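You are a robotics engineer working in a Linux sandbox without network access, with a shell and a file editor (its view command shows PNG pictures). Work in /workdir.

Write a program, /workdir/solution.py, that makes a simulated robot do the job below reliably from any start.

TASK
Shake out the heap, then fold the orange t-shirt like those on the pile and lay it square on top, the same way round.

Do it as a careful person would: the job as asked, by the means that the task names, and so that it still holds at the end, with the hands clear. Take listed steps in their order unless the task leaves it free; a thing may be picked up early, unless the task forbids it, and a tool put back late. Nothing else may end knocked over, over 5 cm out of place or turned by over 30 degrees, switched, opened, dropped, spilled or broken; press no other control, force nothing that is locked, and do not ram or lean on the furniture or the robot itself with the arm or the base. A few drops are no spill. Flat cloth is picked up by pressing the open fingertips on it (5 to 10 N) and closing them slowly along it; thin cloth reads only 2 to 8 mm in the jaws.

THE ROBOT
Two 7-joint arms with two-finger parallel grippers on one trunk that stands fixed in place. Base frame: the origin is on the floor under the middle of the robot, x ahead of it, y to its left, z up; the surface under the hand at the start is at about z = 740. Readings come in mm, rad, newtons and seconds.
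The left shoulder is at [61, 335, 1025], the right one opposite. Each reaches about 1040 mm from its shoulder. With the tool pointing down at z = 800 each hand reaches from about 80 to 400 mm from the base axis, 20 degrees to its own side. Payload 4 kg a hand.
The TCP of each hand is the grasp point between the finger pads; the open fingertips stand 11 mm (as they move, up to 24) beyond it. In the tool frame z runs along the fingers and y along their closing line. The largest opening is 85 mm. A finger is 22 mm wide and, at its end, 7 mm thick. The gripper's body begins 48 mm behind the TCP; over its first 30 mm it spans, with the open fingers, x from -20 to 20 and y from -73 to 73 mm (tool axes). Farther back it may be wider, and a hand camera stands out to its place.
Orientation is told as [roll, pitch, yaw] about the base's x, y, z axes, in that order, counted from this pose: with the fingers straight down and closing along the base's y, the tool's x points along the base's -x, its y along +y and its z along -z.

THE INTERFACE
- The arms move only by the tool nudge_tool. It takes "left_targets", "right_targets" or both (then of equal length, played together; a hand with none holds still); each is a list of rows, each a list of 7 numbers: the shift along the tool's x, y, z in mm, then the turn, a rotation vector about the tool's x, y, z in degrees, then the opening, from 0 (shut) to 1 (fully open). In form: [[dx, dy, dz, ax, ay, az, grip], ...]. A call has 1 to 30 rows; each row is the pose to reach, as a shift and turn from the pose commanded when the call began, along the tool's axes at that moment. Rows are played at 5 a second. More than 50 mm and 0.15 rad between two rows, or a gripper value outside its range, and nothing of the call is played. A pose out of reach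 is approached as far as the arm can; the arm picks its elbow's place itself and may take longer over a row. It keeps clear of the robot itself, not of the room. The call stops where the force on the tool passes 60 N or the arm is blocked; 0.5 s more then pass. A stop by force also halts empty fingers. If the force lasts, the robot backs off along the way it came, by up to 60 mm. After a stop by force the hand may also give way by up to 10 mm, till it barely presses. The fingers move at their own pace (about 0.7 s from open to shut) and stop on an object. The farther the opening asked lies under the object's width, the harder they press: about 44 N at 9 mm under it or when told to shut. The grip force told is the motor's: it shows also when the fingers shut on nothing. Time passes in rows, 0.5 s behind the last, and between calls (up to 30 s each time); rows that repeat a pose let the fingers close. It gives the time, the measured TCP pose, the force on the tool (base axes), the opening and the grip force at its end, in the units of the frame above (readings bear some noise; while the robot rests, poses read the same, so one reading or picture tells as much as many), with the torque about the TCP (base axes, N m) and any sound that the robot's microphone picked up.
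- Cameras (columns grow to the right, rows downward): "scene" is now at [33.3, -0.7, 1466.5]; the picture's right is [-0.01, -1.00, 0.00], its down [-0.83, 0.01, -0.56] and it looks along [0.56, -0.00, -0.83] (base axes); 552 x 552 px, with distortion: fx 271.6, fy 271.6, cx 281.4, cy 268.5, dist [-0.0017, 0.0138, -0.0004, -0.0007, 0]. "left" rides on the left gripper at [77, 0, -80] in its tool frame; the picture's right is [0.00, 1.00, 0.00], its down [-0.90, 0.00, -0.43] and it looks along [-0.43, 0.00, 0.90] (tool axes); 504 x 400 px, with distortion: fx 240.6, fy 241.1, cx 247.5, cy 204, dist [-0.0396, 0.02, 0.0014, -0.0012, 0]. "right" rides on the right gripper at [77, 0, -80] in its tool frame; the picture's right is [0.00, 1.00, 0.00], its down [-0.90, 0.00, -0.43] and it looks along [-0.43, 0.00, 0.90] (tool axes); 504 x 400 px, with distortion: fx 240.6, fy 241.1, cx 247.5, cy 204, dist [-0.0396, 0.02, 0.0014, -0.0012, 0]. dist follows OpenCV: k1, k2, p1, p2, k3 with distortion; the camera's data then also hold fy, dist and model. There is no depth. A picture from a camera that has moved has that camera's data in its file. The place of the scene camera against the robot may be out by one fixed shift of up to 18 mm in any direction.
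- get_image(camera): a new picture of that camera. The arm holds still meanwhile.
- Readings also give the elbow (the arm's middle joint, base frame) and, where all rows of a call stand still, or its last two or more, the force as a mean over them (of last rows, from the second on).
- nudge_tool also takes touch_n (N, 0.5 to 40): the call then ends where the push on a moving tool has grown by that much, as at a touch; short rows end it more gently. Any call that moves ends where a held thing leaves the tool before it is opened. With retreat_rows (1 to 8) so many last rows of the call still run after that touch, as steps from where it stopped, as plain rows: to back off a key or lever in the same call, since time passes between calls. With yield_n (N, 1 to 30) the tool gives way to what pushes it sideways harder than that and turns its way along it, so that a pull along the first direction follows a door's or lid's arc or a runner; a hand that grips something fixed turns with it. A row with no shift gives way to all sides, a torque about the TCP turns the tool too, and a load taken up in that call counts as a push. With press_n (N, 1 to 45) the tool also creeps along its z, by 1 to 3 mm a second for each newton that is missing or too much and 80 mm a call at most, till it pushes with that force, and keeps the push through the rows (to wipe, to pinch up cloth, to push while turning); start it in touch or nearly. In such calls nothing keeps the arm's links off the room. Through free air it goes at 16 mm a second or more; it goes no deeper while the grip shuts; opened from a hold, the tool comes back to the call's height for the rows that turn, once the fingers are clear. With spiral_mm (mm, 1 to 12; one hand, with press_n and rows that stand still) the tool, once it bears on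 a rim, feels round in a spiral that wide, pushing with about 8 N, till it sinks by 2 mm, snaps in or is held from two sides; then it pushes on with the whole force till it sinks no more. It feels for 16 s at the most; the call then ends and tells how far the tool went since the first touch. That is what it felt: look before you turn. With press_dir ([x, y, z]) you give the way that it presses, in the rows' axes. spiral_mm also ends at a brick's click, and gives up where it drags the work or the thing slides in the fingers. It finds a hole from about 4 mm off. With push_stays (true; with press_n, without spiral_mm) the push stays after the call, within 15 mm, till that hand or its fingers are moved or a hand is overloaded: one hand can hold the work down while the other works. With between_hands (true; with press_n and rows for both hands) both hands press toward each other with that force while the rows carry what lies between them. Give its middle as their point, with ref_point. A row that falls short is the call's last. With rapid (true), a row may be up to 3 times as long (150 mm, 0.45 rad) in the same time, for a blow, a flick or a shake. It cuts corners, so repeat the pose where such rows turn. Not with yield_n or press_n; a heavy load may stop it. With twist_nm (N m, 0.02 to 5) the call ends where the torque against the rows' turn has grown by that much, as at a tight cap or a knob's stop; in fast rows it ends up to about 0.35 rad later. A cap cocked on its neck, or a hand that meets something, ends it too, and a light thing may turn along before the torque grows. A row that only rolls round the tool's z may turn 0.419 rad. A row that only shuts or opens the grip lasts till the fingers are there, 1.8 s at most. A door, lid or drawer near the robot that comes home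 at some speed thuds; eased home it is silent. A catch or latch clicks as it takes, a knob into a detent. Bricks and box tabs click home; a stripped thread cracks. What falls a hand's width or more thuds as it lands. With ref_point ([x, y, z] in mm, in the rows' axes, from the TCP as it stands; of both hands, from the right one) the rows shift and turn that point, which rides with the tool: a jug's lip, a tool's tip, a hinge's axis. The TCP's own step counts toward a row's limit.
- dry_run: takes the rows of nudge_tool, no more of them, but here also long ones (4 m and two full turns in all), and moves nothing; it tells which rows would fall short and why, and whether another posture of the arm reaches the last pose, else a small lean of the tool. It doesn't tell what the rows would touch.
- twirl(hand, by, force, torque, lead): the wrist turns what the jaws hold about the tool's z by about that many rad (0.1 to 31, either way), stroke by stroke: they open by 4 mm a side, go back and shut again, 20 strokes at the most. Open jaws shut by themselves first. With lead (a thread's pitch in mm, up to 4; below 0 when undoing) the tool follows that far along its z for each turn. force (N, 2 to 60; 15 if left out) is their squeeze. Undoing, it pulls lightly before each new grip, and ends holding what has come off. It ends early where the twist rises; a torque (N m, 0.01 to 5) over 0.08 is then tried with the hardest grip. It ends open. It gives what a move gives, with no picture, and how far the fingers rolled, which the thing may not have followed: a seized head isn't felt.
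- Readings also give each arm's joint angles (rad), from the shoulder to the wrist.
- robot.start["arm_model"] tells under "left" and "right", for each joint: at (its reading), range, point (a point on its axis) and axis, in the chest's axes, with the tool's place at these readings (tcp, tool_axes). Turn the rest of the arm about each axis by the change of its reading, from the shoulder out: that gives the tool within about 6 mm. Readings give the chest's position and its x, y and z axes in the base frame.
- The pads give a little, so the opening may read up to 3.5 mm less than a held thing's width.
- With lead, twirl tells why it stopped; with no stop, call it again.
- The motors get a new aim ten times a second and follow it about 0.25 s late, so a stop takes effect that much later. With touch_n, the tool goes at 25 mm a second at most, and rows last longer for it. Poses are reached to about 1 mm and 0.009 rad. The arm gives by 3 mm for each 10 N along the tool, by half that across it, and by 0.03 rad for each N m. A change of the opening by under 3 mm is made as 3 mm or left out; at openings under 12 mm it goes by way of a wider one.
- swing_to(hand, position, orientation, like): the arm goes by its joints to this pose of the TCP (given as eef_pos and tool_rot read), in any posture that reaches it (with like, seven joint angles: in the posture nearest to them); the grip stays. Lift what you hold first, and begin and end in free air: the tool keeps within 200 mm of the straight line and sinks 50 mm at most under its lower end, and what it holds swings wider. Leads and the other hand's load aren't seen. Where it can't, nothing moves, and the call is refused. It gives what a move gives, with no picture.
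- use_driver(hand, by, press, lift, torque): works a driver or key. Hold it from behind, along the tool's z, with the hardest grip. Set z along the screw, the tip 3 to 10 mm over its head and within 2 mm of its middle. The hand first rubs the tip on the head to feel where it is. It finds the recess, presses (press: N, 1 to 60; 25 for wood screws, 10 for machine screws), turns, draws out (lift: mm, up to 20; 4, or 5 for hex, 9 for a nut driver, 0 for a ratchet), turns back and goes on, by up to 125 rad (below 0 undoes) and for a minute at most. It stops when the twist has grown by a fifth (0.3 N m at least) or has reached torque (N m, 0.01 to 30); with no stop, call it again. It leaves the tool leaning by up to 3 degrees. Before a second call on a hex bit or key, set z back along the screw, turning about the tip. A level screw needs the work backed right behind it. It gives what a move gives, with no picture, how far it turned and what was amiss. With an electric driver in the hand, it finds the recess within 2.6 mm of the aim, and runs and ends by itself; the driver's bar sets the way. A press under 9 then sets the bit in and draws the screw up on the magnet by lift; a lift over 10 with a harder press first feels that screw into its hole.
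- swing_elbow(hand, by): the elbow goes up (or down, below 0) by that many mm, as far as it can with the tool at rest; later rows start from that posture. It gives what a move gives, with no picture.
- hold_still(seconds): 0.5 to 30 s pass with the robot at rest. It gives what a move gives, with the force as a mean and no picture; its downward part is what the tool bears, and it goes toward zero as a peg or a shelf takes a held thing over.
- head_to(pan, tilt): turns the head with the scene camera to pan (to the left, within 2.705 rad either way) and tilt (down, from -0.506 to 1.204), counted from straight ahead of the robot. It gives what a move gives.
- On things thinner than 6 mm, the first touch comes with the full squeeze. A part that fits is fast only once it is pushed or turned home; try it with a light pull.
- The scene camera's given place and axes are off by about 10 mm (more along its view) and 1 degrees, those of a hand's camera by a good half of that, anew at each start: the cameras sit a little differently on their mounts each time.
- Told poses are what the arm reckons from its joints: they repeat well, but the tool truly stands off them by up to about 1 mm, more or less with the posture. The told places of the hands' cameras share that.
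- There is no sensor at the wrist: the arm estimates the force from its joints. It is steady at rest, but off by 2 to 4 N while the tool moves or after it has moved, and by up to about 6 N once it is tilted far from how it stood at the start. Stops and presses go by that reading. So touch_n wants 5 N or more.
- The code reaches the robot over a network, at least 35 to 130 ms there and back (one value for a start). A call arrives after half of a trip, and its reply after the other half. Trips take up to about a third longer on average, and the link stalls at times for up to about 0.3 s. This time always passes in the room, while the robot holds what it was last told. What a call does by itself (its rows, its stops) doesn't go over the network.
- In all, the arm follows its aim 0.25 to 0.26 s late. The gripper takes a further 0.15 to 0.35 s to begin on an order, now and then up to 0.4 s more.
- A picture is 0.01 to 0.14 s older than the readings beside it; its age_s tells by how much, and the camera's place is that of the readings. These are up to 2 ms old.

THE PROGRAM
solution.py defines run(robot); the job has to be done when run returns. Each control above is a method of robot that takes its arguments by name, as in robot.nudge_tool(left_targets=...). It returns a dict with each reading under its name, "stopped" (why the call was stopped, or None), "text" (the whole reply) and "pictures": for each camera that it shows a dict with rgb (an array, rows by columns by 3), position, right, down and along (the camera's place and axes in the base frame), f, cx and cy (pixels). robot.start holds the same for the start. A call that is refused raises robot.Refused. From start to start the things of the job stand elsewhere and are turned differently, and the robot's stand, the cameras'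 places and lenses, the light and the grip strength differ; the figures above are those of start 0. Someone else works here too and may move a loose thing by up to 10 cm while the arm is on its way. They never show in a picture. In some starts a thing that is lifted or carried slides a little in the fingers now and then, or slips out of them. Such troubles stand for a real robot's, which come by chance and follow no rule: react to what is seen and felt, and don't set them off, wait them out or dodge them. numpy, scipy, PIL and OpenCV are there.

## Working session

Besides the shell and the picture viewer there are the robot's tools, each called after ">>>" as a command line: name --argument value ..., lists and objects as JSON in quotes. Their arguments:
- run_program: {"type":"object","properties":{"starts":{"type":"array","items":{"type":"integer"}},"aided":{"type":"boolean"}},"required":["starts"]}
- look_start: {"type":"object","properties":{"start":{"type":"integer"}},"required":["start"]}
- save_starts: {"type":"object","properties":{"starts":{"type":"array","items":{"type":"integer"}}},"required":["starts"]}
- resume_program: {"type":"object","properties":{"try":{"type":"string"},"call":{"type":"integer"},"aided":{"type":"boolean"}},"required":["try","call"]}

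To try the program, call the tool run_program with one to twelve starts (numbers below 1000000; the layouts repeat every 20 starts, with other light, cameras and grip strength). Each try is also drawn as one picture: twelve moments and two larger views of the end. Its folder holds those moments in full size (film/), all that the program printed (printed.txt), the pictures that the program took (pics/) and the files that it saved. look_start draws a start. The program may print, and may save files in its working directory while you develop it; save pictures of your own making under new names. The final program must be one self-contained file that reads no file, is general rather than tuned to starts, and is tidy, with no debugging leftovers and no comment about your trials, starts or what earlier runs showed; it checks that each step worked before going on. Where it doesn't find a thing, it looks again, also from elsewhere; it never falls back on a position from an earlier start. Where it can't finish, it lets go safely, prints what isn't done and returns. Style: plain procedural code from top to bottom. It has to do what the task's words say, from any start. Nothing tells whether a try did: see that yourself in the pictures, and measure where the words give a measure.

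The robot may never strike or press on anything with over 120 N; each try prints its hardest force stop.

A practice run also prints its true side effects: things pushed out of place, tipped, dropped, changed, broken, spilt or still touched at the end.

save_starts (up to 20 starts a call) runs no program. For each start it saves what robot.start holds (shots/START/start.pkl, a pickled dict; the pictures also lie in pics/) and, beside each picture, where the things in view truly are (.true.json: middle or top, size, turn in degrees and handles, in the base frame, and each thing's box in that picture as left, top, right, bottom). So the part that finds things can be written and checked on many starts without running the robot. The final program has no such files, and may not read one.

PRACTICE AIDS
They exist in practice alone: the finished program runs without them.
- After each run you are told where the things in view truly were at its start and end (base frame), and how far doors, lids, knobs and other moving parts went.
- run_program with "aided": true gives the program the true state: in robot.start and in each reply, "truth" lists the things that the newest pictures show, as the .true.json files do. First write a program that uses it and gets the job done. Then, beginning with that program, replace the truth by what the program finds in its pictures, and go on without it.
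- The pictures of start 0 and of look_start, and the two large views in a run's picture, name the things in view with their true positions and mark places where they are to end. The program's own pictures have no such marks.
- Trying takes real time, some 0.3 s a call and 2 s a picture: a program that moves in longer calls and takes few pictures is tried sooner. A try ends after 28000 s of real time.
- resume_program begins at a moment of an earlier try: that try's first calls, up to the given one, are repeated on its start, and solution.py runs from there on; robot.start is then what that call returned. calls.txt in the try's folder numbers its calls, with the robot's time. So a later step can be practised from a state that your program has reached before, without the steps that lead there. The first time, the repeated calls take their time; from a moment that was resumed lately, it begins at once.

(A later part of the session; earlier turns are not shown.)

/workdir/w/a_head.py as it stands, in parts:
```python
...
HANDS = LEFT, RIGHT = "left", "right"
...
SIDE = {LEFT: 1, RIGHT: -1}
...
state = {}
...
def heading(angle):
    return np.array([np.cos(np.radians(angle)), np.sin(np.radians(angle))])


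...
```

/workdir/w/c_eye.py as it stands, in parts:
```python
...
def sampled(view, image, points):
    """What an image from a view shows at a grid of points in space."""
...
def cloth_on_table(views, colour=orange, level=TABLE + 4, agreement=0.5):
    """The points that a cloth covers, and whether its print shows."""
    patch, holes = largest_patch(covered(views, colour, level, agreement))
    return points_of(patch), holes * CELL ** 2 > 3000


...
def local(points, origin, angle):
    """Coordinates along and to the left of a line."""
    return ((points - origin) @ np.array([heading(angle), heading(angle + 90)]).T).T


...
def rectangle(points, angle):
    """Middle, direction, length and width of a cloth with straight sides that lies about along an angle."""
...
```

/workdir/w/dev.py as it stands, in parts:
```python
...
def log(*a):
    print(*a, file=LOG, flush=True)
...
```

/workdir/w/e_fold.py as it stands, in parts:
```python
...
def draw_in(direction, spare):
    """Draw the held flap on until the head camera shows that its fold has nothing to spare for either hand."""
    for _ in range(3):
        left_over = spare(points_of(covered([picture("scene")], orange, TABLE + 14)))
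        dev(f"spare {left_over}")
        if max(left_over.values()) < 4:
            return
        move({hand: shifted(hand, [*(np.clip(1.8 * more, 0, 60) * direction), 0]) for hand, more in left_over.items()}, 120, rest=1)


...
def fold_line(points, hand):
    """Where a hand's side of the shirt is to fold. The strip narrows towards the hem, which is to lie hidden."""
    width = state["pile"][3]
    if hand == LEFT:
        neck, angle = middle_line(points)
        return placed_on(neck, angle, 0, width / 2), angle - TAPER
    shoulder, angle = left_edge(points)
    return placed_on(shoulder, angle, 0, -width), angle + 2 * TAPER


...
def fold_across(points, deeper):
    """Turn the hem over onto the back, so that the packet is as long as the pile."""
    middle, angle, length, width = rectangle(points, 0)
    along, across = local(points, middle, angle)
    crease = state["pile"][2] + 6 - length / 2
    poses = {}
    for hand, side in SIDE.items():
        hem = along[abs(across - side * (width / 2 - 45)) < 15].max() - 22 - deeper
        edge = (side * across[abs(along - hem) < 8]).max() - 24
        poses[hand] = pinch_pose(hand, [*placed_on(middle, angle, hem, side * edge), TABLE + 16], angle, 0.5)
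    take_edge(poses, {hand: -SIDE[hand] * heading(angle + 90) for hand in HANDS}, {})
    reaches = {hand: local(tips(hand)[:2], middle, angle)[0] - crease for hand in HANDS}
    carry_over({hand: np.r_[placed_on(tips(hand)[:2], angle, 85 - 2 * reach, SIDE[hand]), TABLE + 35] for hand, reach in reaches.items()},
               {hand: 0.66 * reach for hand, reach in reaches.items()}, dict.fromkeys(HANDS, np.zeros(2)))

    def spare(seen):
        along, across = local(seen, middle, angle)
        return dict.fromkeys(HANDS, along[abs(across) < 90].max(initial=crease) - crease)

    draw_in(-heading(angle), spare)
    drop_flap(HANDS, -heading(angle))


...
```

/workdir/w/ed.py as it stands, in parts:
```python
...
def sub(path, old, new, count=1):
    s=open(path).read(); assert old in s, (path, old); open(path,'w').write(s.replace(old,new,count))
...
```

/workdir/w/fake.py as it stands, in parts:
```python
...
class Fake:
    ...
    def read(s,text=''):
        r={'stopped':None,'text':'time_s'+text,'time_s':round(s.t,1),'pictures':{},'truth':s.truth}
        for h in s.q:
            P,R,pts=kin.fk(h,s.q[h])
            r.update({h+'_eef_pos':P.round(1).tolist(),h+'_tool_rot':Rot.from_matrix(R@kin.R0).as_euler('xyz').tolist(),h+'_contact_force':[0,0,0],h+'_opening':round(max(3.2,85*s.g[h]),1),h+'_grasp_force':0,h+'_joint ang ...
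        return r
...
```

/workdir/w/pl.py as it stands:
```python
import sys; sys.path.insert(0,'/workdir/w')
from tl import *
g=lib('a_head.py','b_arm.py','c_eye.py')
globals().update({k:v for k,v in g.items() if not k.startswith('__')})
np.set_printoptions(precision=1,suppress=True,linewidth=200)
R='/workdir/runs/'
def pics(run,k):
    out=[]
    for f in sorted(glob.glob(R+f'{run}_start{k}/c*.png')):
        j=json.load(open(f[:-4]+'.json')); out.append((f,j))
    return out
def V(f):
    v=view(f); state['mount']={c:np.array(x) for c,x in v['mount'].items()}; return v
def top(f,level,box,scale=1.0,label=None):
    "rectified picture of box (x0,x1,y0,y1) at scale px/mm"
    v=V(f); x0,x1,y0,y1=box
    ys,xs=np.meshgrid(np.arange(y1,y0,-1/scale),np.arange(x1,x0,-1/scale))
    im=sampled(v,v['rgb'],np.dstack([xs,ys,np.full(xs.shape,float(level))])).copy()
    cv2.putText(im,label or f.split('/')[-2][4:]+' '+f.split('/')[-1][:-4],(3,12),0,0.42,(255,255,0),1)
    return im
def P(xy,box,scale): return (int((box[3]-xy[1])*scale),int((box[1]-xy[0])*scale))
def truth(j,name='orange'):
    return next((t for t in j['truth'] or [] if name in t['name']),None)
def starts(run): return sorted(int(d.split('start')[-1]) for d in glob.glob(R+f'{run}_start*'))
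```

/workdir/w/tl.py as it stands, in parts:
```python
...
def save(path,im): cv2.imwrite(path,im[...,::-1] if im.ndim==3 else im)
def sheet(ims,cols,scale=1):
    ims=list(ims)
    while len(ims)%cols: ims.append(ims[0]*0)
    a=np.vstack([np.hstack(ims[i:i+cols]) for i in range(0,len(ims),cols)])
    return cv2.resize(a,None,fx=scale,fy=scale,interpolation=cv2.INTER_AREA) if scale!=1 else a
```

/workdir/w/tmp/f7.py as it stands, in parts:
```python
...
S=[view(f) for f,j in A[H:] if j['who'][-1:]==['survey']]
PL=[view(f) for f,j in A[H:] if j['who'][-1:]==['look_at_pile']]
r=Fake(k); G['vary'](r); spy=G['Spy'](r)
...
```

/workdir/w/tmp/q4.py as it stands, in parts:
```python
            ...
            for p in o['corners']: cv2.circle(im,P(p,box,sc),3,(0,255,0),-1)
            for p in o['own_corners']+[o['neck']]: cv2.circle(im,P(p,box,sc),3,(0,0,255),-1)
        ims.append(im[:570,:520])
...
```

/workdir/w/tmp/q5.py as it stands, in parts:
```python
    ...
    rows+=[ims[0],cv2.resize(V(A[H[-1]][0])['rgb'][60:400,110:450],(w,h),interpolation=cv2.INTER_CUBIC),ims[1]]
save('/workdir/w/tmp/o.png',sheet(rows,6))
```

```bash
cd /workdir/w; grep -h -o "ELBOW.*" ../runs/009_start*/log.txt | sort -t, -k2 -n | head -5; python - <<'E'
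from ed import *
sub('e_fold.py','np.clip(1.8 * more, 0, 60)','np.clip(1.8 * more, 0, 45)')
sub('e_fold.py','dict.fromkeys(HANDS, np.zeros(2)))','{hand: (0, -8 * side) for hand, side in SIDE.items()})')
sub('e_fold.py','''    width = state["pile"][3]
''','''    width = state["pile"][3] + 3
''')
E
./mk a_head.py b_arm.py c_eye.py d_open.py e_fold.py keys.py v1.py dev.py; for k in 0 4; do python tmp/f7.py 009 $k 2>&1 | tail -3; grep -E "tuck|edge|!!" tmp/log.txt | cut -c1-150; done
```

```text
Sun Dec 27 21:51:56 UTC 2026
>  - src is not a numpy array, neither a scalar
>  - Expected Ptr<cv::UMat> for argument 'src'

  DEV held edge [-25.3  -8.1   6.7]
  DEV held edge [-25.3  -8.1   6.7]
  DEV held edge [-25.3  -8.1   6.7]
  < tuck_sleeve = False
  DEV edge left [-25.3 -10.1   4.8]
  DEV held edge [-34.2  13.6  23.9]
  DEV held edge [-34.2  13.6  23.9]
  DEV held edge [-34.2  13.6  23.9]
      !! ["gap (-6, 'wrist', 'fore')"] J [0.41, 0.78, -0.38, 1.83, -0.25, 0.27, 1.06] [0.64, 1.36, -0.05, 0.56, 0.6, 0.57, -0.94]
      !! ["gap (-6, 'wrist', 'fore')"] J [0.41, 0.78, -0.38, 1.83, -0.25, 0.27, 1.06] [0.64, 1.36, -0.05, 0.56, 0.6, 0.57, -0.94]
      !! ["gap (-15, 'wrist', 'fore')"] J [0.38, 0.58, -0.38, 1.8, -0.26, 0.49, 1.02] [0.65, 1.24, -0.06, 0.58, 0.6, 0.61, -0.92]
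      !! ["gap (-26, 'wrist', 'fore')"] J [0.39, 0.04, 0.05, 1.16, 0.14, 1.53, -0.32] [0.58, 0.24, -0.22, 0.92, 0.36, 1.66, -0.69]
#30 [53.8|2] tuck_sleeve |r [405, -120, 947, 0, 0, 5] F[0, 0, 0] o30.6 g0 rows 4 J[0.4,0.0,0.0] [0.4,0.4,-0.2]
#31 [55.3|2] pinch<tuck_sleeve |r [405, -120, 777, 0, 0, 5] F[0, 0, 0] o30.6 g0 rows 4 J[0.4,0.0,0.0] [0.4,0.6,-0.2]
#32 [58.0|2] pinch<tuck_sleeve |r [404, -104, 777, 0, 0, 5] F[0, 0, 0] o3.2 g0 rows 10 J[0.4,0.0,0.0] [0.5,0.7,-0.2]
#33 [60.1|2] tuck_sleeve |r [389, 54, 810, 0, 0, 5] F[0, 0, 0] o3.2 g0 rows 7 J[0.4,0.0,0.0] [0.8,0.7,-0.2]
#34 [61.0|2] let_go<tuck_sleeve |r [389, 54, 810, 0, 0, 5] F[0, 0, 0] o25.5 g0 rows 1 J[0.4,0.0,0.0] [0.8,0.7,-0.2]
#35 [62.3|2] tuck_sleeve |r [388, 69, 900, 0, 0, 5] F[0, 0, 0] o25.5 g0 rows 3 J[0.4,0.0,0.0] [0.8,0.6,-0.2]
  < tuck_sleeve = True
variant 4 55 15 0.9 (225, 35, 325, 860)
overhang [ 4.7 -9.7  8.3 22. ] fill 0.81 printed True
['it does not match the edges of the pile']
  DEV held edge [-39.6 -15.7  10. ]
  DEV held edge [-39.6 -15.7  10. ]
  DEV held edge [-39.6 -15.7  10. ]
  < tuck_sleeve = False
  DEV edge left [-39.6 -13.7  11.5]
  DEV held edge [-12.6  17.1  27.6]
  DEV held edge [-12.6  17.1  27.6]
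  DEV held edge [-12.6  17.1  27.6]
      !! ["gap (22, 'cam', 'fore')"] J [-0.56, 0.11, -1.06, 1.14, 0.29, 1.55, -0.42] [0.9, 0.23, 0.27, 0.93, 0.2, 1.63, -0.6]
  < tuck_sleeve = False
  DEV edge right [-16.5  14.6  25.2]
      !! ['wall -543'] J [0.22, 0.24, -0.13, 1.25, 0.03, 1.65, -0.35] [-0.07, 0.15, 0.84, 0.97, -0.32, 1.88, 0.76]
      !! ['wall -553'] J [1.09, 1.17, -0.13, 0.72, -0.15, 0.79, 0.5] [-0.32, 0.55, 0.44, 2.08, 0.14, 0.33, 2.16]
      !! ['wall -553'] J [1.09, 1.17, -0.13, 0.72, -0.15, 0.79, 0.5] [-0.32, 0.55, 0.44, 2.08, 0.14, 0.33, 2.16]
      !! ['wall -554'] J [0.99, 1.09, -0.16, 0.62, -0.17, 0.86, 0.58] [-0.23, 0.45, 0.44, 1.76, 0.14, 0.78, 2.13]
      !! ['wall -553'] J [0.52, 0.23, 0.28, 1.26, -0.06, 1.65, -0.25] [-0.18, 0.14, 0.68, 0.96, -0.29, 1.87, 0.73]
      !! ['wall -547'] J [0.14, 0.84, -0.57, 1.71, -1.32, 0.51, 2.29] [-0.1, 0.14, 0.64, 1.42, -0.22, 1.45, 0.73]
  < faults = (it does not match the edges of the pile)
```

>>> run_program --starts '[0,4,8,9,12,13,14,15,16,17,18,19]' --aided true

```text
start 0: the program ran to its end; ended at 239 s after 128 calls; force stops 0; side effects: none; picture: runs/010_start0/film.png
truly, at the start (base frame, mm): orange t-shirt middle [453.0, -55.0, 784.0], its own corners (two of the hem, then the upper outer ends) [[547.0, -47.0, 743.0], [443.0, -73.0, 742.0], [534.0, 71.0, 752.0], [522.0, -114.0, 741.0]], the middle of its top edge [344.0, -23.0, 744.0], 12% lying open; folded teal t-shirt middle [468.0, -407.0, 769.0], turned -81.0 degrees; folded black t-shirt middle [481.0, -391.0, 749.0], turned -84.0 degrees
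truly, at the end (base frame, mm): orange t-shirt middle [456.0, -412.0, 797.0], its own corners (two of the hem, then the upper outer ends) [[538.0, -334.0, 789.0], [560.0, -478.0, 782.0], [525.0, -468.0, 810.0], [501.0, -326.0, 795.0]], the middle of its top edge [653.0, -357.0, 776.0], 28% lying open; folded teal t-shirt middle [468.0, -407.0, 769.0], turned -81.0 degrees; folded black t-shirt middle [481.0, -391.0, 749.0], turned -84.0 degrees
variant 0 26 15 0.9 (225, 35, 325, 860)
overhang [26.8  8.9 -1.   6.1] fill 0.88 printed True
Not done: it does not match the edges of the pile

start 4: the program ran to its end; ended at 240 s after 130 calls; force stops 0; side effects: none; picture: runs/010_start4/film.png
truly, at the start (base frame, mm): orange t-shirt middle [437.0, -9.0, 784.0], its own corners (two of the hem, then the upper outer ends) [[343.0, -17.0, 743.0], [447.0, 9.0, 742.0], [356.0, -135.0, 752.0], [368.0, 50.0, 741.0]], the middle of its top edge [546.0, -41.0, 744.0], 12% lying open; screen spray middle [290.0, 456.0, 795.0], turned -90.0 degrees; putty pot middle [375.0, 483.0, 769.0], turned -90.0 degrees; folded teal t-shirt middle [485.0, -545.0, 769.0], turned -87.0 degrees; folded black t-shirt middle [501.0, -538.0, 749.0], turned -90.0 degrees
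truly, at the end (base frame, mm): orange t-shirt middle [473.0, -558.0, 795.0], its own corners (two of the hem, then the upper outer ends) [[585.0, -450.0, 785.0], [594.0, -665.0, 801.0], [532.0, -626.0, 812.0], [536.0, -491.0, 809.0]], the middle of its top edge [664.0, -562.0, 781.0], 30% lying open; folded teal t-shirt middle [485.0, -545.0, 769.0], turned -87.0 degrees; folded black t-shirt middle [501.0, -538.0, 749.0], turned -90.0 degrees
variant 4 55 15 0.9 (225, 35, 325, 860)
overhang [ 4.7 -0.4  2.4 23.2] fill 0.91 printed True
Not done: it does not match the edges of the pile

start 8: the program ran to its end; ended at 242 s after 127 calls; force stops 0; side effects: none; picture: runs/010_start8/film.png
truly, at the start (base frame, mm): orange t-shirt middle [454.0, -54.0, 784.0], its own corners (two of the hem, then the upper outer ends) [[547.0, -47.0, 743.0], [443.0, -73.0, 742.0], [534.0, 71.0, 752.0], [522.0, -114.0, 741.0]], the middle of its top edge [344.0, -23.0, 744.0], 12% lying open; folded teal t-shirt middle [506.0, -469.0, 769.0], turned -94.0 degrees; folded black t-shirt middle [523.0, -471.0, 749.0], turned -96.0 degrees; putty pot middle [375.0, 483.0, 769.0], turned -90.0 degrees; screen spray middle [290.0, 456.0, 795.0], turned -90.0 degrees; green cloth middle [705.0, 453.0, 758.0], its own corners [[765.0, 550.0, 743.0], [683.0, 481.0, 741.0], [622.0, 349.0, 741.0], [777.0, 475.0, 741.0]], 22% lying open
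truly, at the end (base frame, mm): orange t-shirt middle [485.0, -471.0, 796.0], its own corners (two of the hem, then the upper outer ends) [[599.0, -449.0, 799.0], [599.0, -560.0, 781.0], [520.0, -554.0, 792.0], [541.0, -409.0, 798.0]], the middle of its top edge [672.0, -484.0, 791.0], 27% lying open; folded teal t-shirt middle [506.0, -469.0, 769.0], turned -94.0 degrees; folded black t-shirt middle [523.0, -471.0, 749.0], turned -96.0 degrees
variant 8 26 40 1.6 (225, 35, 325, 860)
overhang [ 9.6  8.8  4.  17.6] fill 0.86 printed True
The shirt is folded and lies on the pile.

start 9: the program ran to its end; ended at 248 s after 133 calls; force stops 0; side effects: none; picture: runs/010_start9/film.png
truly, at the start (base frame, mm): orange t-shirt middle [454.0, -54.0, 784.0], its own corners (two of the hem, then the upper outer ends) [[547.0, -47.0, 743.0], [443.0, -73.0, 742.0], [534.0, 71.0, 752.0], [522.0, -114.0, 741.0]], the middle of its top edge [344.0, -23.0, 744.0], 12% lying open
truly, at the end (base frame, mm): orange t-shirt middle [486.0, -558.0, 794.0], its own corners (two of the hem, then the upper outer ends) [[613.0, -489.0, 786.0], [624.0, -681.0, 788.0], [574.0, -566.0, 792.0], [534.0, -542.0, 787.0]], the middle of its top edge [659.0, -556.0, 782.0], 29% lying open; folded teal t-shirt middle [496.0, -541.0, 769.0], turned -89.0 degrees; folded black t-shirt middle [513.0, -536.0, 749.0], turned -92.0 degrees
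variant 9 55 15 1.6 (225, 35, 325, 860)
overhang [ 7.2  0.8  0.6 29.6] fill 0.92 printed True
Not done: it does not match the edges of the pile

start 12: the program ran to its end; ended at 233 s after 122 calls; force stops 0; side effects: none; picture: runs/010_start12/film.png
truly, at the start (base frame, mm): orange t-shirt middle [454.0, -54.0, 784.0], its own corners (two of the hem, then the upper outer ends) [[547.0, -47.0, 743.0], [443.0, -73.0, 742.0], [534.0, 71.0, 752.0], [522.0, -114.0, 741.0]], the middle of its top edge [344.0, -23.0, 744.0], 12% lying open; folded teal t-shirt middle [394.0, -401.0, 769.0], turned -86.0 degrees; folded black t-shirt middle [409.0, -393.0, 749.0], turned -89.0 degrees
truly, at the end (base frame, mm): orange t-shirt middle [377.0, -407.0, 794.0], its own corners (two of the hem, then the upper outer ends) [[480.0, -350.0, 792.0], [507.0, -477.0, 784.0], [459.0, -523.0, 823.0], [424.0, -327.0, 807.0]], the middle of its top edge [569.0, -370.0, 781.0], 30% lying open; folded teal t-shirt middle [394.0, -401.0, 769.0], turned -86.0 degrees; folded black t-shirt middle [409.0, -393.0, 749.0], turned -89.0 degrees
variant 12 26 15 0.9 (205, 25, 335, 870)
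overhang [13.2 15.6  8.6 21.2] fill 0.86 printed True
Not done: it does not match the edges of the pile

start 13: the program ran to its end; ended at 252 s after 133 calls; force stops 0; side effects: none; picture: runs/010_start13/film.png
truly, at the start (base frame, mm): orange t-shirt middle [437.0, -9.0, 784.0], its own corners (two of the hem, then the upper outer ends) [[343.0, -17.0, 743.0], [447.0, 9.0, 742.0], [356.0, -134.0, 752.0], [368.0, 50.0, 741.0]], the middle of its top edge [546.0, -41.0, 744.0], 12% lying open; folded teal t-shirt middle [447.0, -470.0, 769.0], turned -80.0 degrees; folded black t-shirt middle [461.0, -455.0, 749.0], turned -83.0 degrees; screen spray middle [290.0, 456.0, 795.0], turned -90.0 degrees; putty pot middle [375.0, 483.0, 769.0], turned -90.0 degrees
truly, at the end (base frame, mm): orange t-shirt middle [430.0, -482.0, 794.0], its own corners (two of the hem, then the upper outer ends) [[543.0, -406.0, 791.0], [554.0, -600.0, 786.0], [536.0, -547.0, 789.0], [478.0, -382.0, 804.0]], the middle of its top edge [621.0, -451.0, 781.0], 30% lying open; folded teal t-shirt middle [447.0, -470.0, 769.0], turned -80.0 degrees; folded black t-shirt middle [461.0, -455.0, 749.0], turned -83.0 degrees
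variant 13 55 40 0.9 (205, 25, 335, 870)
overhang [ 8.7 10.7 -0.7 26.4] fill 0.90 printed True
Not done: it does not match the edges of the pile

start 14: the program ran to its end; ended at 229 s after 117 calls; force stops 0; side effects: none; picture: runs/010_start14/film.png
truly, at the start (base frame, mm): orange t-shirt middle [437.0, -9.0, 784.0], its own corners (two of the hem, then the upper outer ends) [[343.0, -17.0, 743.0], [447.0, 9.0, 742.0], [356.0, -134.0, 752.0], [368.0, 50.0, 741.0]], the middle of its top edge [546.0, -41.0, 744.0], 12% lying open; folded teal t-shirt middle [470.0, -463.0, 769.0], turned -102.0 degrees; folded black t-shirt middle [485.0, -459.0, 749.0], turned -105.0 degrees
truly, at the end (base frame, mm): orange t-shirt middle [460.0, -472.0, 797.0], its own corners (two of the hem, then the upper outer ends) [[573.0, -466.0, 793.0], [578.0, -539.0, 796.0], [499.0, -569.0, 805.0], [558.0, -400.0, 799.0]], the middle of its top edge [641.0, -492.0, 781.0], 27% lying open; folded teal t-shirt middle [470.0, -463.0, 769.0], turned -102.0 degrees; folded black t-shirt middle [485.0, -459.0, 749.0], turned -105.0 degrees
variant 14 26 15 1.6 (205, 25, 335, 870)
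overhang [ 12.8  -2.4 -11.9   8.2] fill 0.91 printed True
The shirt is folded and lies on the pile.

start 15: the program ran to its end; ended at 247 s after 127 calls; force stops 0; side effects: none; picture: runs/010_start15/film.png
truly, at the start (base frame, mm): orange t-shirt middle [454.0, -54.0, 784.0], its own corners (two of the hem, then the upper outer ends) [[547.0, -47.0, 743.0], [443.0, -73.0, 742.0], [534.0, 71.0, 752.0], [522.0, -114.0, 741.0]], the middle of its top edge [344.0, -23.0, 744.0], 12% lying open; folded teal t-shirt middle [476.0, -522.0, 769.0], turned -92.0 degrees; folded black t-shirt middle [493.0, -522.0, 749.0], turned -95.0 degrees
truly, at the end (base frame, mm): orange t-shirt middle [461.0, -541.0, 794.0], its own corners (two of the hem, then the upper outer ends) [[586.0, -478.0, 786.0], [592.0, -629.0, 799.0], [496.0, -674.0, 808.0], [535.0, -462.0, 801.0]], the middle of its top edge [647.0, -546.0, 781.0], 29% lying open; folded teal t-shirt middle [476.0, -522.0, 769.0], turned -92.0 degrees; folded black t-shirt middle [493.0, -522.0, 749.0], turned -95.0 degrees
variant 15 55 15 1.6 (205, 25, 335, 870)
overhang [ 6.5 -0.4 -4.  29.3] fill 0.92 printed True
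Not done: it does not match the edges of the pile

start 16: the program ran to its end; ended at 225 s after 125 calls; force stops 0; side effects: none; picture: runs/010_start16/film.png
truly, at the start (base frame, mm): orange t-shirt middle [437.0, -9.0, 784.0], its own corners (two of the hem, then the upper outer ends) [[343.0, -17.0, 743.0], [447.0, 9.0, 742.0], [356.0, -134.0, 752.0], [368.0, 50.0, 741.0]], the middle of its top edge [546.0, -41.0, 744.0], 12% lying open; folded teal t-shirt middle [504.0, -395.0, 769.0], turned -101.0 degrees; folded black t-shirt middle [519.0, -392.0, 749.0], turned -104.0 degrees; screen spray middle [290.0, 456.0, 795.0], turned -90.0 degrees
truly, at the end (base frame, mm): orange t-shirt middle [490.0, -388.0, 797.0], its own corners (two of the hem, then the upper outer ends) [[582.0, -343.0, 781.0], [608.0, -521.0, 792.0], [539.0, -459.0, 793.0], [594.0, -328.0, 803.0]], the middle of its top edge [675.0, -432.0, 781.0], 28% lying open; folded teal t-shirt middle [504.0, -395.0, 769.0], turned -101.0 degrees; folded black t-shirt middle [519.0, -392.0, 749.0], turned -104.0 degrees
variant 16 26 40 0.9 (225, 20, 365, 885)
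overhang [15.7 15.9  5.3  9.9] fill 0.87 printed True
Not done: it does not match the edges of the pile

start 17: the program ran to its end; ended at 247 s after 125 calls; force stops 0; side effects: none; picture: runs/010_start17/film.png
truly, at the start (base frame, mm): orange t-shirt middle [454.0, -54.0, 784.0], its own corners (two of the hem, then the upper outer ends) [[547.0, -47.0, 743.0], [443.0, -73.0, 742.0], [534.0, 71.0, 752.0], [522.0, -114.0, 741.0]], the middle of its top edge [344.0, -23.0, 744.0], 12% lying open
truly, at the end (base frame, mm): orange t-shirt middle [400.0, -561.0, 797.0], its own corners (two of the hem, then the upper outer ends) [[492.0, -495.0, 781.0], [526.0, -676.0, 795.0], [458.0, -623.0, 797.0], [453.0, -459.0, 824.0]], the middle of its top edge [590.0, -554.0, 781.0], 27% lying open; folded teal t-shirt middle [415.0, -542.0, 769.0], turned -86.0 degrees; folded black t-shirt middle [430.0, -533.0, 749.0], turned -89.0 degrees
variant 17 55 15 0.9 (225, 20, 365, 885)
overhang [ 9.4  8.4 -4.1 20.8] fill 0.87 printed True
The shirt is folded and lies on the pile.

start 18: the program ran to its end; ended at 220 s after 121 calls; force stops 0; side effects: none; picture: runs/010_start18/film.png
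truly, at the start (base frame, mm): orange t-shirt middle [437.0, -9.0, 784.0], its own corners (two of the hem, then the upper outer ends) [[343.0, -17.0, 743.0], [447.0, 9.0, 742.0], [356.0, -134.0, 752.0], [368.0, 50.0, 741.0]], the middle of its top edge [546.0, -41.0, 744.0], 12% lying open; folded teal t-shirt middle [496.0, -471.0, 769.0], turned -106.0 degrees; folded black t-shirt middle [511.0, -464.0, 749.0], turned -108.0 degrees
truly, at the end (base frame, mm): orange t-shirt middle [484.0, -470.0, 799.0], its own corners (two of the hem, then the upper outer ends) [[606.0, -423.0, 798.0], [578.0, -576.0, 798.0], [496.0, -598.0, 806.0], [557.0, -402.0, 820.0]], the middle of its top edge [658.0, -503.0, 781.0], 27% lying open; folded teal t-shirt middle [496.0, -471.0, 769.0], turned -106.0 degrees; folded black t-shirt middle [511.0, -464.0, 749.0], turned -108.0 degrees
variant 18 26 15 1.6 (225, 20, 365, 885)
overhang [ 7.4 -0.1 -4.4  5.2] fill 0.91 printed True
The shirt is folded and lies on the pile.

start 19: the program ran to its end; ended at 238 s after 126 calls; force stops 0; side effects: none; picture: runs/010_start19/film.png
truly, at the start (base frame, mm): orange t-shirt middle [454.0, -54.0, 784.0], its own corners (two of the hem, then the upper outer ends) [[547.0, -47.0, 743.0], [443.0, -73.0, 742.0], [534.0, 71.0, 752.0], [522.0, -114.0, 741.0]], the middle of its top edge [344.0, -23.0, 744.0], 12% lying open; folded teal t-shirt middle [484.0, -431.0, 769.0], turned -71.0 degrees; folded black t-shirt middle [495.0, -424.0, 749.0], turned -74.0 degrees
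truly, at the end (base frame, mm): orange t-shirt middle [466.0, -445.0, 797.0], its own corners (two of the hem, then the upper outer ends) [[553.0, -384.0, 798.0], [601.0, -487.0, 785.0], [546.0, -516.0, 805.0], [507.0, -366.0, 810.0]], the middle of its top edge [644.0, -377.0, 781.0], 27% lying open; folded teal t-shirt middle [484.0, -431.0, 769.0], turned -71.0 degrees; folded black t-shirt middle [495.0, -424.0, 749.0], turned -74.0 degrees
variant 19 55 40 1.6 (225, 20, 365, 885)
overhang [10.1  8.1 -9.   3.3] fill 0.90 printed True
The shirt is folded and lies on the pile.
```

```bash
cd /workdir/w; cat > tmp/r1.py <<'E'
import sys; sys.path.insert(0,'/workdir/w')
from pl import *
run=sys.argv[1]; ks=[int(a) for a in sys.argv[2:]] or starts(run)
ims=[]
for k in ks:
    A=pics(run,k)
    F=[f for f,j in A if j['who'][-2:]==['faults','look_at_pile']]
    if not F: continue
    t=[truth(jj,'teal') for _,jj in A if truth(jj,'teal')][-1]; c=np.array(t['centre'][:2]); a=t['yaw']+90
    v=V(F[-1]); sc=1.0
    u,w=np.meshgrid(np.arange(200,-200,-1/sc),np.arange(225,-225,-1/sc))
    xy=c+w[...,None]*heading(a)+u[...,None]*heading(a+90)
    im=sampled(v,v['rgb'],np.dstack([xy,np.full(u.shape,797.)])).copy()
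    Q=lambda al,ac:(int((200-ac)*sc),int((225-al)*sc))
    cv2.rectangle(im,Q(186,143),Q(-186,-143),(255,255,0),1); cv2.line(im,Q(225,0),Q(195,0),(255,255,0),1)
    o=[truth(jj) for _,jj in A if truth(jj)][-1]
    for p in o['corners']: cv2.circle(im,Q(*local(np.array(p[:2]),c,a)),3,(0,255,0),-1)
    for p in o['own_corners']+[o['neck']]: cv2.circle(im,Q(*local(np.array(p[:2]),c,a)),3,(0,0,255),-1)
    cv2.putText(im,f"{k} top {o['top_z']:.0f}",(3,14),0,0.5,(255,255,0),1)
    print(k,'corners',np.round([local(np.array(p[:2]),c,a) for p in o['corners']]).astype(int).tolist(),'neck',local(np.array(o['neck'][:2]),c,a),'top',o['top_z'])
    ims.append(im)
save('/workdir/w/tmp/o.png',sheet(ims,4))
E
python tmp/r1.py 010; for k in 0 4 8 9 12 13 14 15 16 17 18 19; do echo "== $k $(grep variant ../runs/010_start$k/log.txt)"; grep -E "DEV (held|edge|spare \{'left': np.float64\([-0-9.]*\), 'right': np.float64\([-0-9.]*\)\})|TROUBLE|tuck_sleeve = True|< rectangle" ../runs/010_start$k/log.txt | sed -E "s/np.float64//g; s/([0-9]\.[0-9])[0-9]+/\1/g; s/  DEV //; s/  < rectangle = /R/" | tr '\n' ';' | tr -s ' ' | cut -c1-900; echo; done
```

```text
0 corners [[-178, 120], [-160, -143], [197, -84], [192, 104]] neck [190.5  20.4] top 829.0
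4 corners [[-169, 127], [-172, -140], [155, -162], [170, 93]] neck [177.9 -26.3] top 830.0
8 corners [[-178, -123], [148, -124], [168, 105], [-165, 136]] neck [166.6  -3.4] top 826.0
9 corners [[-168, 127], [-165, -152], [162, -156], [157, 114]] neck [162.7 -17.8] top 825.0
12 corners [[-180, 136], [-165, -134], [170, -100], [154, 135]] neck [176.7  18.7] top 833.0
13 corners [[-175, 125], [-179, -146], [171, -132], [156, 108]] neck [174.7 -11.5] top 819.0
14 corners [[-156, -133], [164, -132], [162, 120], [-171, 111]] neck [173.3   7.2] top 827.0
15 corners [[-163, 123], [-169, -149], [149, -163], [161, 128]] neck [171.7 -18. ] top 827.0
16 corners [[-162, -128], [159, -141], [168, 112], [-173, 141]] neck [174.9  -3.7] top 827.0
17 corners [[-156, 129], [-180, -130], [156, -153], [165, 96]] neck [173.7 -24.2] top 836.0
18 corners [[-160, -130], [152, -137], [159, 123], [-166, 119]] neck [164.5  13.9] top 832.0
19 corners [[-171, 127], [-176, -132], [156, -129], [188, 73]] neck [168.9  -1. ] top 827.0
== 0 variant 0 26 15 0.9 (225, 35, 325, 860)
R([ 463.8 -406.7], 9.7, 349.3, 267.3);held edge [2.4 6.8 3.1];held edge [-1.2 6.8 -2.4];edge left [-3.4 6.3 -4.4];held edge [13.6 5.7 6.6];spare {'left': (11.5), 'right': (3.5)};held edge [7.6 1.7 2.6];spare {'left': (6.0), 'right': (0.3)};held edge [ 3.6 -2.3 1.2];spare {'left': (1.9), 'right': (-1.0)};edge right [ 3.6 -0.3 5. ];R([563. 70.], -0.1, 674.5, 262.0);spare {'left': (16.8), 'right': (16.8)};spare {'left': (0.0), 'right': (0.0)};R([388.7 67. ], 1.9, 376.4, 268.3);R([ 465.4 -407.7], 8.8, 353.1, 271.1);R([388.7 67. ], 1.9, 376.4, 268.3);

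== 4 variant 4 55 15 0.9 (225, 35, 325, 860)
R([ 478.8 -545.3], 2.0, 350.2, 274.4);held edge [ 8.7 3.8 -1. ];held edge [ 4.7 1.7 -1. ];edge left [6.7 3.8 3. ];held edge [3.3 8.2 9.5];spare {'left': (4.5), 'right': (11.3)};held edge [3.3 8.2 1.5];spare {'left': (4.8), 'right': (3.4)};held edge [ 3.4 8.2 -2.5];spare {'left': (4.9), 'right': (-0.4)};edge right [-0.6 2.3 -4.5];R([579.9 94.8], -0.6, 678.3, 264.1);spare {'left': (16.7), 'right': (16.7)};spare {'left': (0.0), 'right': (0.0)};R([412.1 98.2], -0.2, 355.7, 270.0);R([ 481.5 -547.4], 2.3, 352.1, 273.3);R([412.1 98.2], -0.2, 355.7, 270.0);

== 8 variant 8 26 40 1.6 (225, 35, 325, 860)
R([ 500.8 -469.4], -3.6, 351.9, 273.7);held edge [ -7.4 -12.1 1.5];edge left [-10.8 -5.5 -0.3];held edge [12.1 7.6 5.4];spare {'left': (11.0), 'right': (3.7)};held edge [10.1 8. 2.1];spare {'left': (9.8), 'right': (1.4)};held edge [4.2 4. 1.2];spare {'left': (4.2), 'right': (1.2)};edge right [-3.8 2.6 0.3];R([556.9 65.4], 1.9, 676.2, 258.1);spare {'left': (7.0), 'right': (7.0)};spare {'left': (0.0), 'right': (0.0)};R([386.6 60.3], 0.8, 358.9, 260.1);R([ 501.3 -469.1], -3.8, 351.6, 270.8);R([386.6 60.3], 0.8, 358.9, 260.1);

== 9 variant 9 55 15 1.6 (225, 35, 325, 860)
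R([ 490.7 -537.3], 0.4, 345.9, 266.0);held edge [25.2 27.2 7.3];held edge [17.5 19.2 -4.1];held edge [ 3.2 15.2 -4.1];edge left [-2.4 10.6 -1.6];held edge [29.5 17.9 6.1];spare {'left': (26.9), 'right': (3.1)};held edge [19.5 16.6 1. ];spare {'left': (19.3), 'right': (1.1)};held edge [ 6.1 8.5 -3. ];spare {'left': (7.1), 'right': (-1.4)};edge right [-8. 3.2 -0.9];R([565.8 65.8], 3.4, 682.4, 259.8);spare {'left': (9.2), 'right': (9.2)};spare {'left': (0.0), 'right': (0.0)};R([391.2 54.6], 3.2, 359.3, 267.5);R([ 494.4 -540.1], 0.6, 349.8, 270.1);R([391.2 54.6], 3.2, 359.3, 267.5);

== 12 variant 12 26 15 0.9 (205, 25, 335, 870)
R([ 391.3 -402. ], 3.9, 349.1, 267.0);held edge [ 0.1 6.2 -1.7];edge left [2. 5.9 0.3];held edge [ 2.5 -130. 10.4];spare {'left': (-36.5), 'right': (-43.1)};edge right [-1.5 13.6 14.9];R([568.9 55. ], 1.6, 682.6, 267.3);spare {'left': (11.3), 'right': (11.3)};spare {'left': (0.0), 'right': (0.0)};R([393.8 48.2], 1.0, 357.3, 270.0);R([ 390.2 -402.1], 3.4, 352.3, 269.8);R([393.8 48.2], 1.0, 357.3, 270.0);

== 13 variant 13 55 40 0.9 (205, 25, 335, 870)
R([ 443.4 -469.3], 10.1, 351.4, 272.0);held edge [5. 9.9 1.3];held edge [5. 7.9 0.3];held edge [ 3. 7.9 -2.7];edge left [ 1. 7. -0.7];held edge [7.8 4.4 4. ];spare {'left': (6.9), 'right': (2.7)};held edge [5.8 3. 1.1];spare {'left': (5.1), 'right': (0.0)};held edge [1.9 2.5 1.1];spare {'left': (2.0), 'right': (1.3)};edge right [-2.1 0.1 6.6];R([583.3 92.4], 1.5, 684.0, 268.3);spare {'left': (11.9), 'right': (11.9)};spare {'left': (2.4), 'right': (2.4)};R([415. 89.1], 6.1, 359.0, 269.9);R([ 443.1 -469.7], 9.8, 352.0, 270.6);R([415. 89.1], 6.1, 359.0, 269.9);

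== 14 variant 14 26 15 1.6 (205, 25, 335, 870)
R([ 465.5 -461.8], -12.0, 349.4, 269.9);held edge [ -15.1 -130. 2.8];edge left [-16.5 5. 4.6];held edge [-8.4 -4.7 -2.8];spare {'left': (-7.5), 'right': (-1.2)};edge right [-9.9 -7. 1.6];R([599.5 76.8], -5.7, 672.6, 251.6);spare {'left': (0.0), 'right': (0.0)};R([440.6 92. ], -2.5, 359.3, 252.5);R([ 467.5 -464. ], -12.4, 355.1, 273.7);R([440.6 92. ], -2.5, 359.3, 252.5);

== 15 variant 15 55 15 1.6 (205, 25, 335, 870)
R([ 472.6 -521.5], -2.4, 353.1, 276.4);held edge [ 1.4 15.9 18.9];held edge [ 1.4 6.5 -0. ];edge left [2.3 4.9 2. ];held edge [7.3 6.1 4.9];spare {'left': (7.0), 'right': (4.4)};held edge [5.3 3.8 1.1];spare {'left': (4.9), 'right': (0.4)};held edge [1.3 0. 1. ];spare {'left': (0.9), 'right': (0.5)};edge right [1.3 0. 2.9];R([580.3 64. ], -3.1, 676.5, 260.7);spare {'left': (0.0), 'right': (0.0)};R([418.2 73. ], -1.1, 347.1, 268.1);R([ 472.4 -522.7], -2.5, 353.9, 274.5);R([418.2 73. ], -1.1, 347.1, 268.1);

== 16 variant 16 26 40 0.9 (225, 20, 365, 885)
R([ 500. -393.2], -11.0, 350.4, 270.4);held edge [ -5.4 -103.9 3. ];edge left [-5.6 8.9 -1. ];held edge [12.8 9.7 12.2];spare {'left': (11.9), 'right': (10.9)};held edge [4.8 5.7 2.2];spare {'left': (5.1), 'right': (2.6)};held edge [-3.1 1.7 -5.7];spare {'left': (-1.5), 'right': (-3.7)};edge right [ -3. 1.7 -11.7];R([609. 109.5], 0.3, 670.8, 258.0);spare {'left': (24.3), 'right': (24.3)};spare {'left': (0.0), 'right': (0.0)};R([418. 110.], 0.0, 372.0, 268.0);R([ 500.5 -393.8], -11.6, 353.6, 268.7);R([418. 110.], 0.0, 372.0, 268.0);

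== 17 variant 17 55 15 0.9 (225, 20, 365, 885)
R([ 412.5 -539.8], 3.6, 345.1, 268.7);held edge [15.8 0.8 3.4];held edge [ 3.3 -2.1 3.8];edge left [ 3.1 -5. 1.1];held edge [-2.1 3.1 1.4];spare {'left': (-0.7), 'right': (3.5)};edge right [-4.1 1.5 -0.6];R([586.3 78.7], -1.7, 680.4, 256.2);spare {'left': (4.4), 'right': (4.4)};spare {'left': (4.2), 'right': (4.2)};spare {'left': (0.0), 'right': (0.0)};R([419.7 85.1], -2.7, 354.1, 258.6);R([ 412.4 -544. ], 3.5, 351.9, 271.8);R([419.7 85.1], -2.7, 354.1, 258.6);

== 18 variant 18 26 15 1.6 (225, 20, 365, 885)
R([ 489.9 -468.2], -15.7, 347.5, 269.2);held edge [ -10.3 -118.4 -5.8];edge left [-10.3 0.8 -1.7];held edge [ 16.6 -10.5 1.3];spare {'left': (9.2), 'right': (-8.8)};held edge [12.7 2.9 1.3];spare {'left': (10.2), 'right': (-2.0)};held edge [ 2.4 -6.5 -0.5];spare {'left': (-0.1), 'right': (-3.8)};edge right [ 2.4 -6.5 4.1];R([612. 109.], 1.3, 667.7, 252.2);spare {'left': (0.0), 'right': (0.0)};R([448.1 104.9], 5.2, 349.5, 255.7);R([ 492.8 -469.5], -15.9, 350.8, 270.3);R([448.1 104.9], 5.2, 349.5, 255.7);

== 19 variant 19 55 40 1.6 (225, 20, 365, 885)
R([ 478.7 -434.1], 18.7, 350.9, 271.4);held edge [ 2.8 -3.8 -1.9];edge left [ 0.8 -5.8 -3.9];held edge [24.8 5.8 5.9];spare {'left': (19.8), 'right': (-1.8)};held edge [3.9 4.5 5.6];spare {'left': (4.0), 'right': (5.8)};held edge [-0.2 2.9 -0.8];spare {'left': (0.7), 'right': (0.4)};edge right [-0. 3.4 2.3];R([581.1 62. ], 0.2, 685.6, 254.0);spare {'left': (12.9), 'right': (12.9)};spare {'left': (0.0), 'right': (0.0)};R([405.5 62.1], 1.0, 360.5, 256.0);R([ 478.1 -433.4], 18.5, 354.7, 272.9);R([405.5 62.1], 1.0, 360.5, 256.0);
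```

View /workdir/w/tmp/o.png

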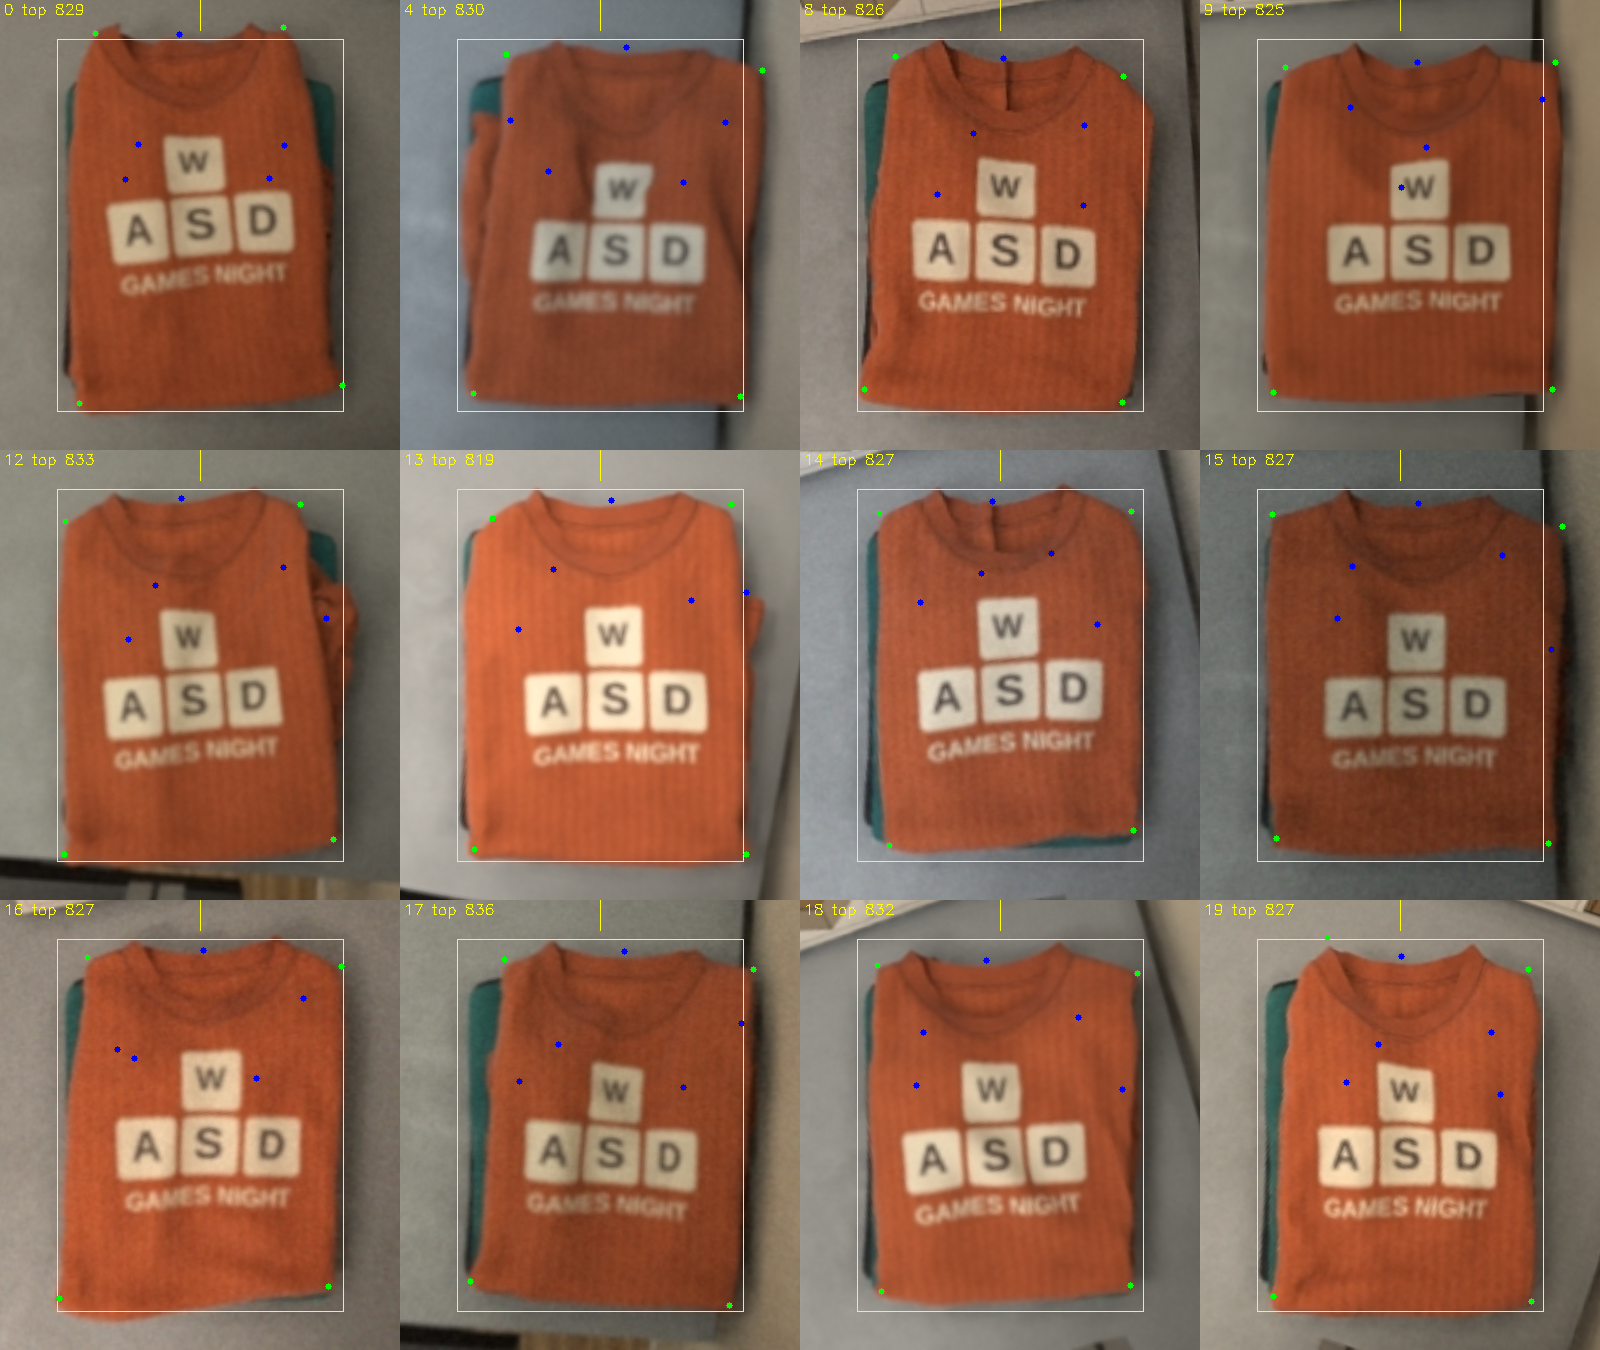

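```bash
cd /workdir/w; cat > tmp/r2.py <<'E'
import sys,re; sys.path.insert(0,'/workdir/w')
from pl import *
run=sys.argv[1]; ks=[int(a) for a in sys.argv[2:]] or starts(run)
ims=[]
for k in ks:
    A=pics(run,k); L=open(R+f'{run}_start{k}/log.txt').read()
    H=[(f,j) for f,j in A if j['who'][-1:]==['stack']]
    if len(H)<2: continue
    S=[(f,j) for f,j in A if j['who']==['survey']]
    pk=cloth_on_table([V(f) for f,j in S[-3:]],level=748,agreement=0.9)[0]; m,a,l,w=rectangle(pk,0)
    st=cloth_on_table([V(f) for f,j in S[-6:-3]],level=748,agreement=0.9)[0]; m0,a0,l0,w0=rectangle(st,0)
    n=np.array(truth(S[-1][1])['neck'][:2]); n0=np.array(truth(S[-4][1])['neck'][:2])
    t=[truth(jj,'teal') for _,jj in A if truth(jj,'teal')][-1]; c=np.array(t['centre'][:2]); pa=t['yaw']+90
    out=f"{k:2d} strip a{a0:5.1f} neck {local(n0,m0,a0)[1]:4.0f} | packet a{a:5.1f} neck {local(n,m,a)[1]:4.0f} |"
    for (f,j),an in zip(H[-2:],(a,pa)):
        T=np.array([j['tips'][h] for h in HANDS]); o=truth(j); d=np.array(o['neck'])-T.mean(0)
        out+=f" hang {local(d[:2],0,an)} dz {d[2]:.0f} tilt {T[0,2]-T[1,2]:.0f} z {o['neck'][2]:.0f}|"
    o=[truth(jj) for _,jj in A if truth(jj)][-1]
    out+=f" grips mid {local(T.mean(0)[:2],c,pa)[1]:.0f} end {local(np.array(o['neck'][:2]),c,pa)}"
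    print(out, re.findall(r'take_crease = \(\{(.*?)\}',L)[-1])
    box=(200,940,-130,290); b2=(200,640,-130,290)
    im=top(S[-4][0],748,box,0.5,str(k)); im2=top(S[-1][0],755,b2,0.5,' ')
    h=cv2.resize(V(H[-2][0])['rgb'][130:340,130:340],(210,210))
    ims.append(np.vstack([im,im2,h]))
save('/workdir/w/tmp/o.png',sheet(ims,6,1.2))
E
python tmp/r2.py 010
```

```text
 0 strip a -0.1 neck   -5 | packet a  1.9 neck    5 | hang [30.5 27.7] dz -345 tilt 7 z 805| hang [ 7.  24.4] dz -337 tilt 6 z 799| grips mid -4 end [190.5  20.4] left: [140.6  93.4], right: [131.6 -98.8]
 4 strip a -0.6 neck   -4 | packet a -0.2 neck   -6 | hang [35.2 -9.1] dz -326 tilt 5 z 809| hang [ 21.1 -26.5] dz -312 tilt 4 z 806| grips mid -8 end [177.9 -26.3] left: [129.8  96.4], right: [ 125.5 -100.5]
 8 strip a  1.9 neck   11 | packet a  0.8 neck    4 | hang [32.7  6. ] dz -321 tilt -4 z 825| hang [22.4 11.2] dz -308 tilt -8 z 828| grips mid -4 end [166.6  -3.4] left: [132.6  89.1], right: [136.7 -93.9]
 9 strip a  3.4 neck   -4 | packet a  3.2 neck    0 | hang [23.2 -2.7] dz -313 tilt 9 z 816| hang [  8.2 -10.3] dz -295 tilt 3 z 824| grips mid -6 end [162.7 -17.8] left: [131.3  92.9], right: [ 123.  -101.2]
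12 strip a  1.6 neck  -10 | packet a  1.0 neck   -7 | hang [36.  19.8] dz -328 tilt -1 z 811| hang [46.2 27.3] dz -318 tilt 4 z 806| grips mid -4 end [176.7  18.7] left: [135.6  96.2], right: [129.9 -99.2]
13 strip a  1.5 neck  -22 | packet a  6.1 neck  -15 | hang [29.4 11.9] dz -330 tilt 1 z 813| hang [-1.1 -1.8] dz -327 tilt 3 z 807| grips mid -3 end [174.7 -11.5] left: [134.5  94.1], right: [ 132.5 -100. ]
14 strip a -5.7 neck   -7 | packet a -2.5 neck    3 | hang [26.7 23.2] dz -325 tilt 16 z 809| hang [37.7 20.3] dz -307 tilt 4 z 814| grips mid -7 end [173.3   7.2] left: [137.9  87.3], right: [121.  -91.7]
15 strip a -3.1 neck  -16 | packet a -1.1 neck  -11 | hang [26.9  8.6] dz -318 tilt 3 z 809| hang [  3.4 -18.4] dz -306 tilt -8 z 814| grips mid -8 end [171.7 -18. ] left: [125.8  94.2], right: [122.4 -99.7]
16 strip a  0.3 neck    2 | packet a  0.0 neck    4 | hang [37.1  1.2] dz -331 tilt 24 z 820| hang [37.9 -3.9] dz -321 tilt 14 z 814| grips mid -2 end [174.9  -3.7] left: [143.9  97. ], right: [122.3 -97.6]
17 strip a -1.7 neck   -5 | packet a -2.7 neck   -8 | hang [33.2 -5. ] dz -325 tilt -11 z 805| hang [ -3.8 -18.9] dz -313 tilt -13 z 800| grips mid -5 end [173.7 -24.2] left: [124.6  90. ], right: [133.9 -91.6]
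18 strip a  1.3 neck    1 | packet a  5.2 neck   12 | hang [29.7 27.6] dz -316 tilt 20 z 819| hang [25.6 16.9] dz -303 tilt 4 z 816| grips mid -2 end [164.5  13.9] left: [135.5  90.2], right: [121.2 -94.1]
19 strip a  0.2 neck   -5 | packet a  1.0 neck   -3 | hang [27. 15.] dz -326 tilt -5 z 814| hang [10.4  9.3] dz -319 tilt -5 z 809| grips mid -5 end [168.9  -1. ] left: [128.6  87.4], right: [134.5 -92.4]
```

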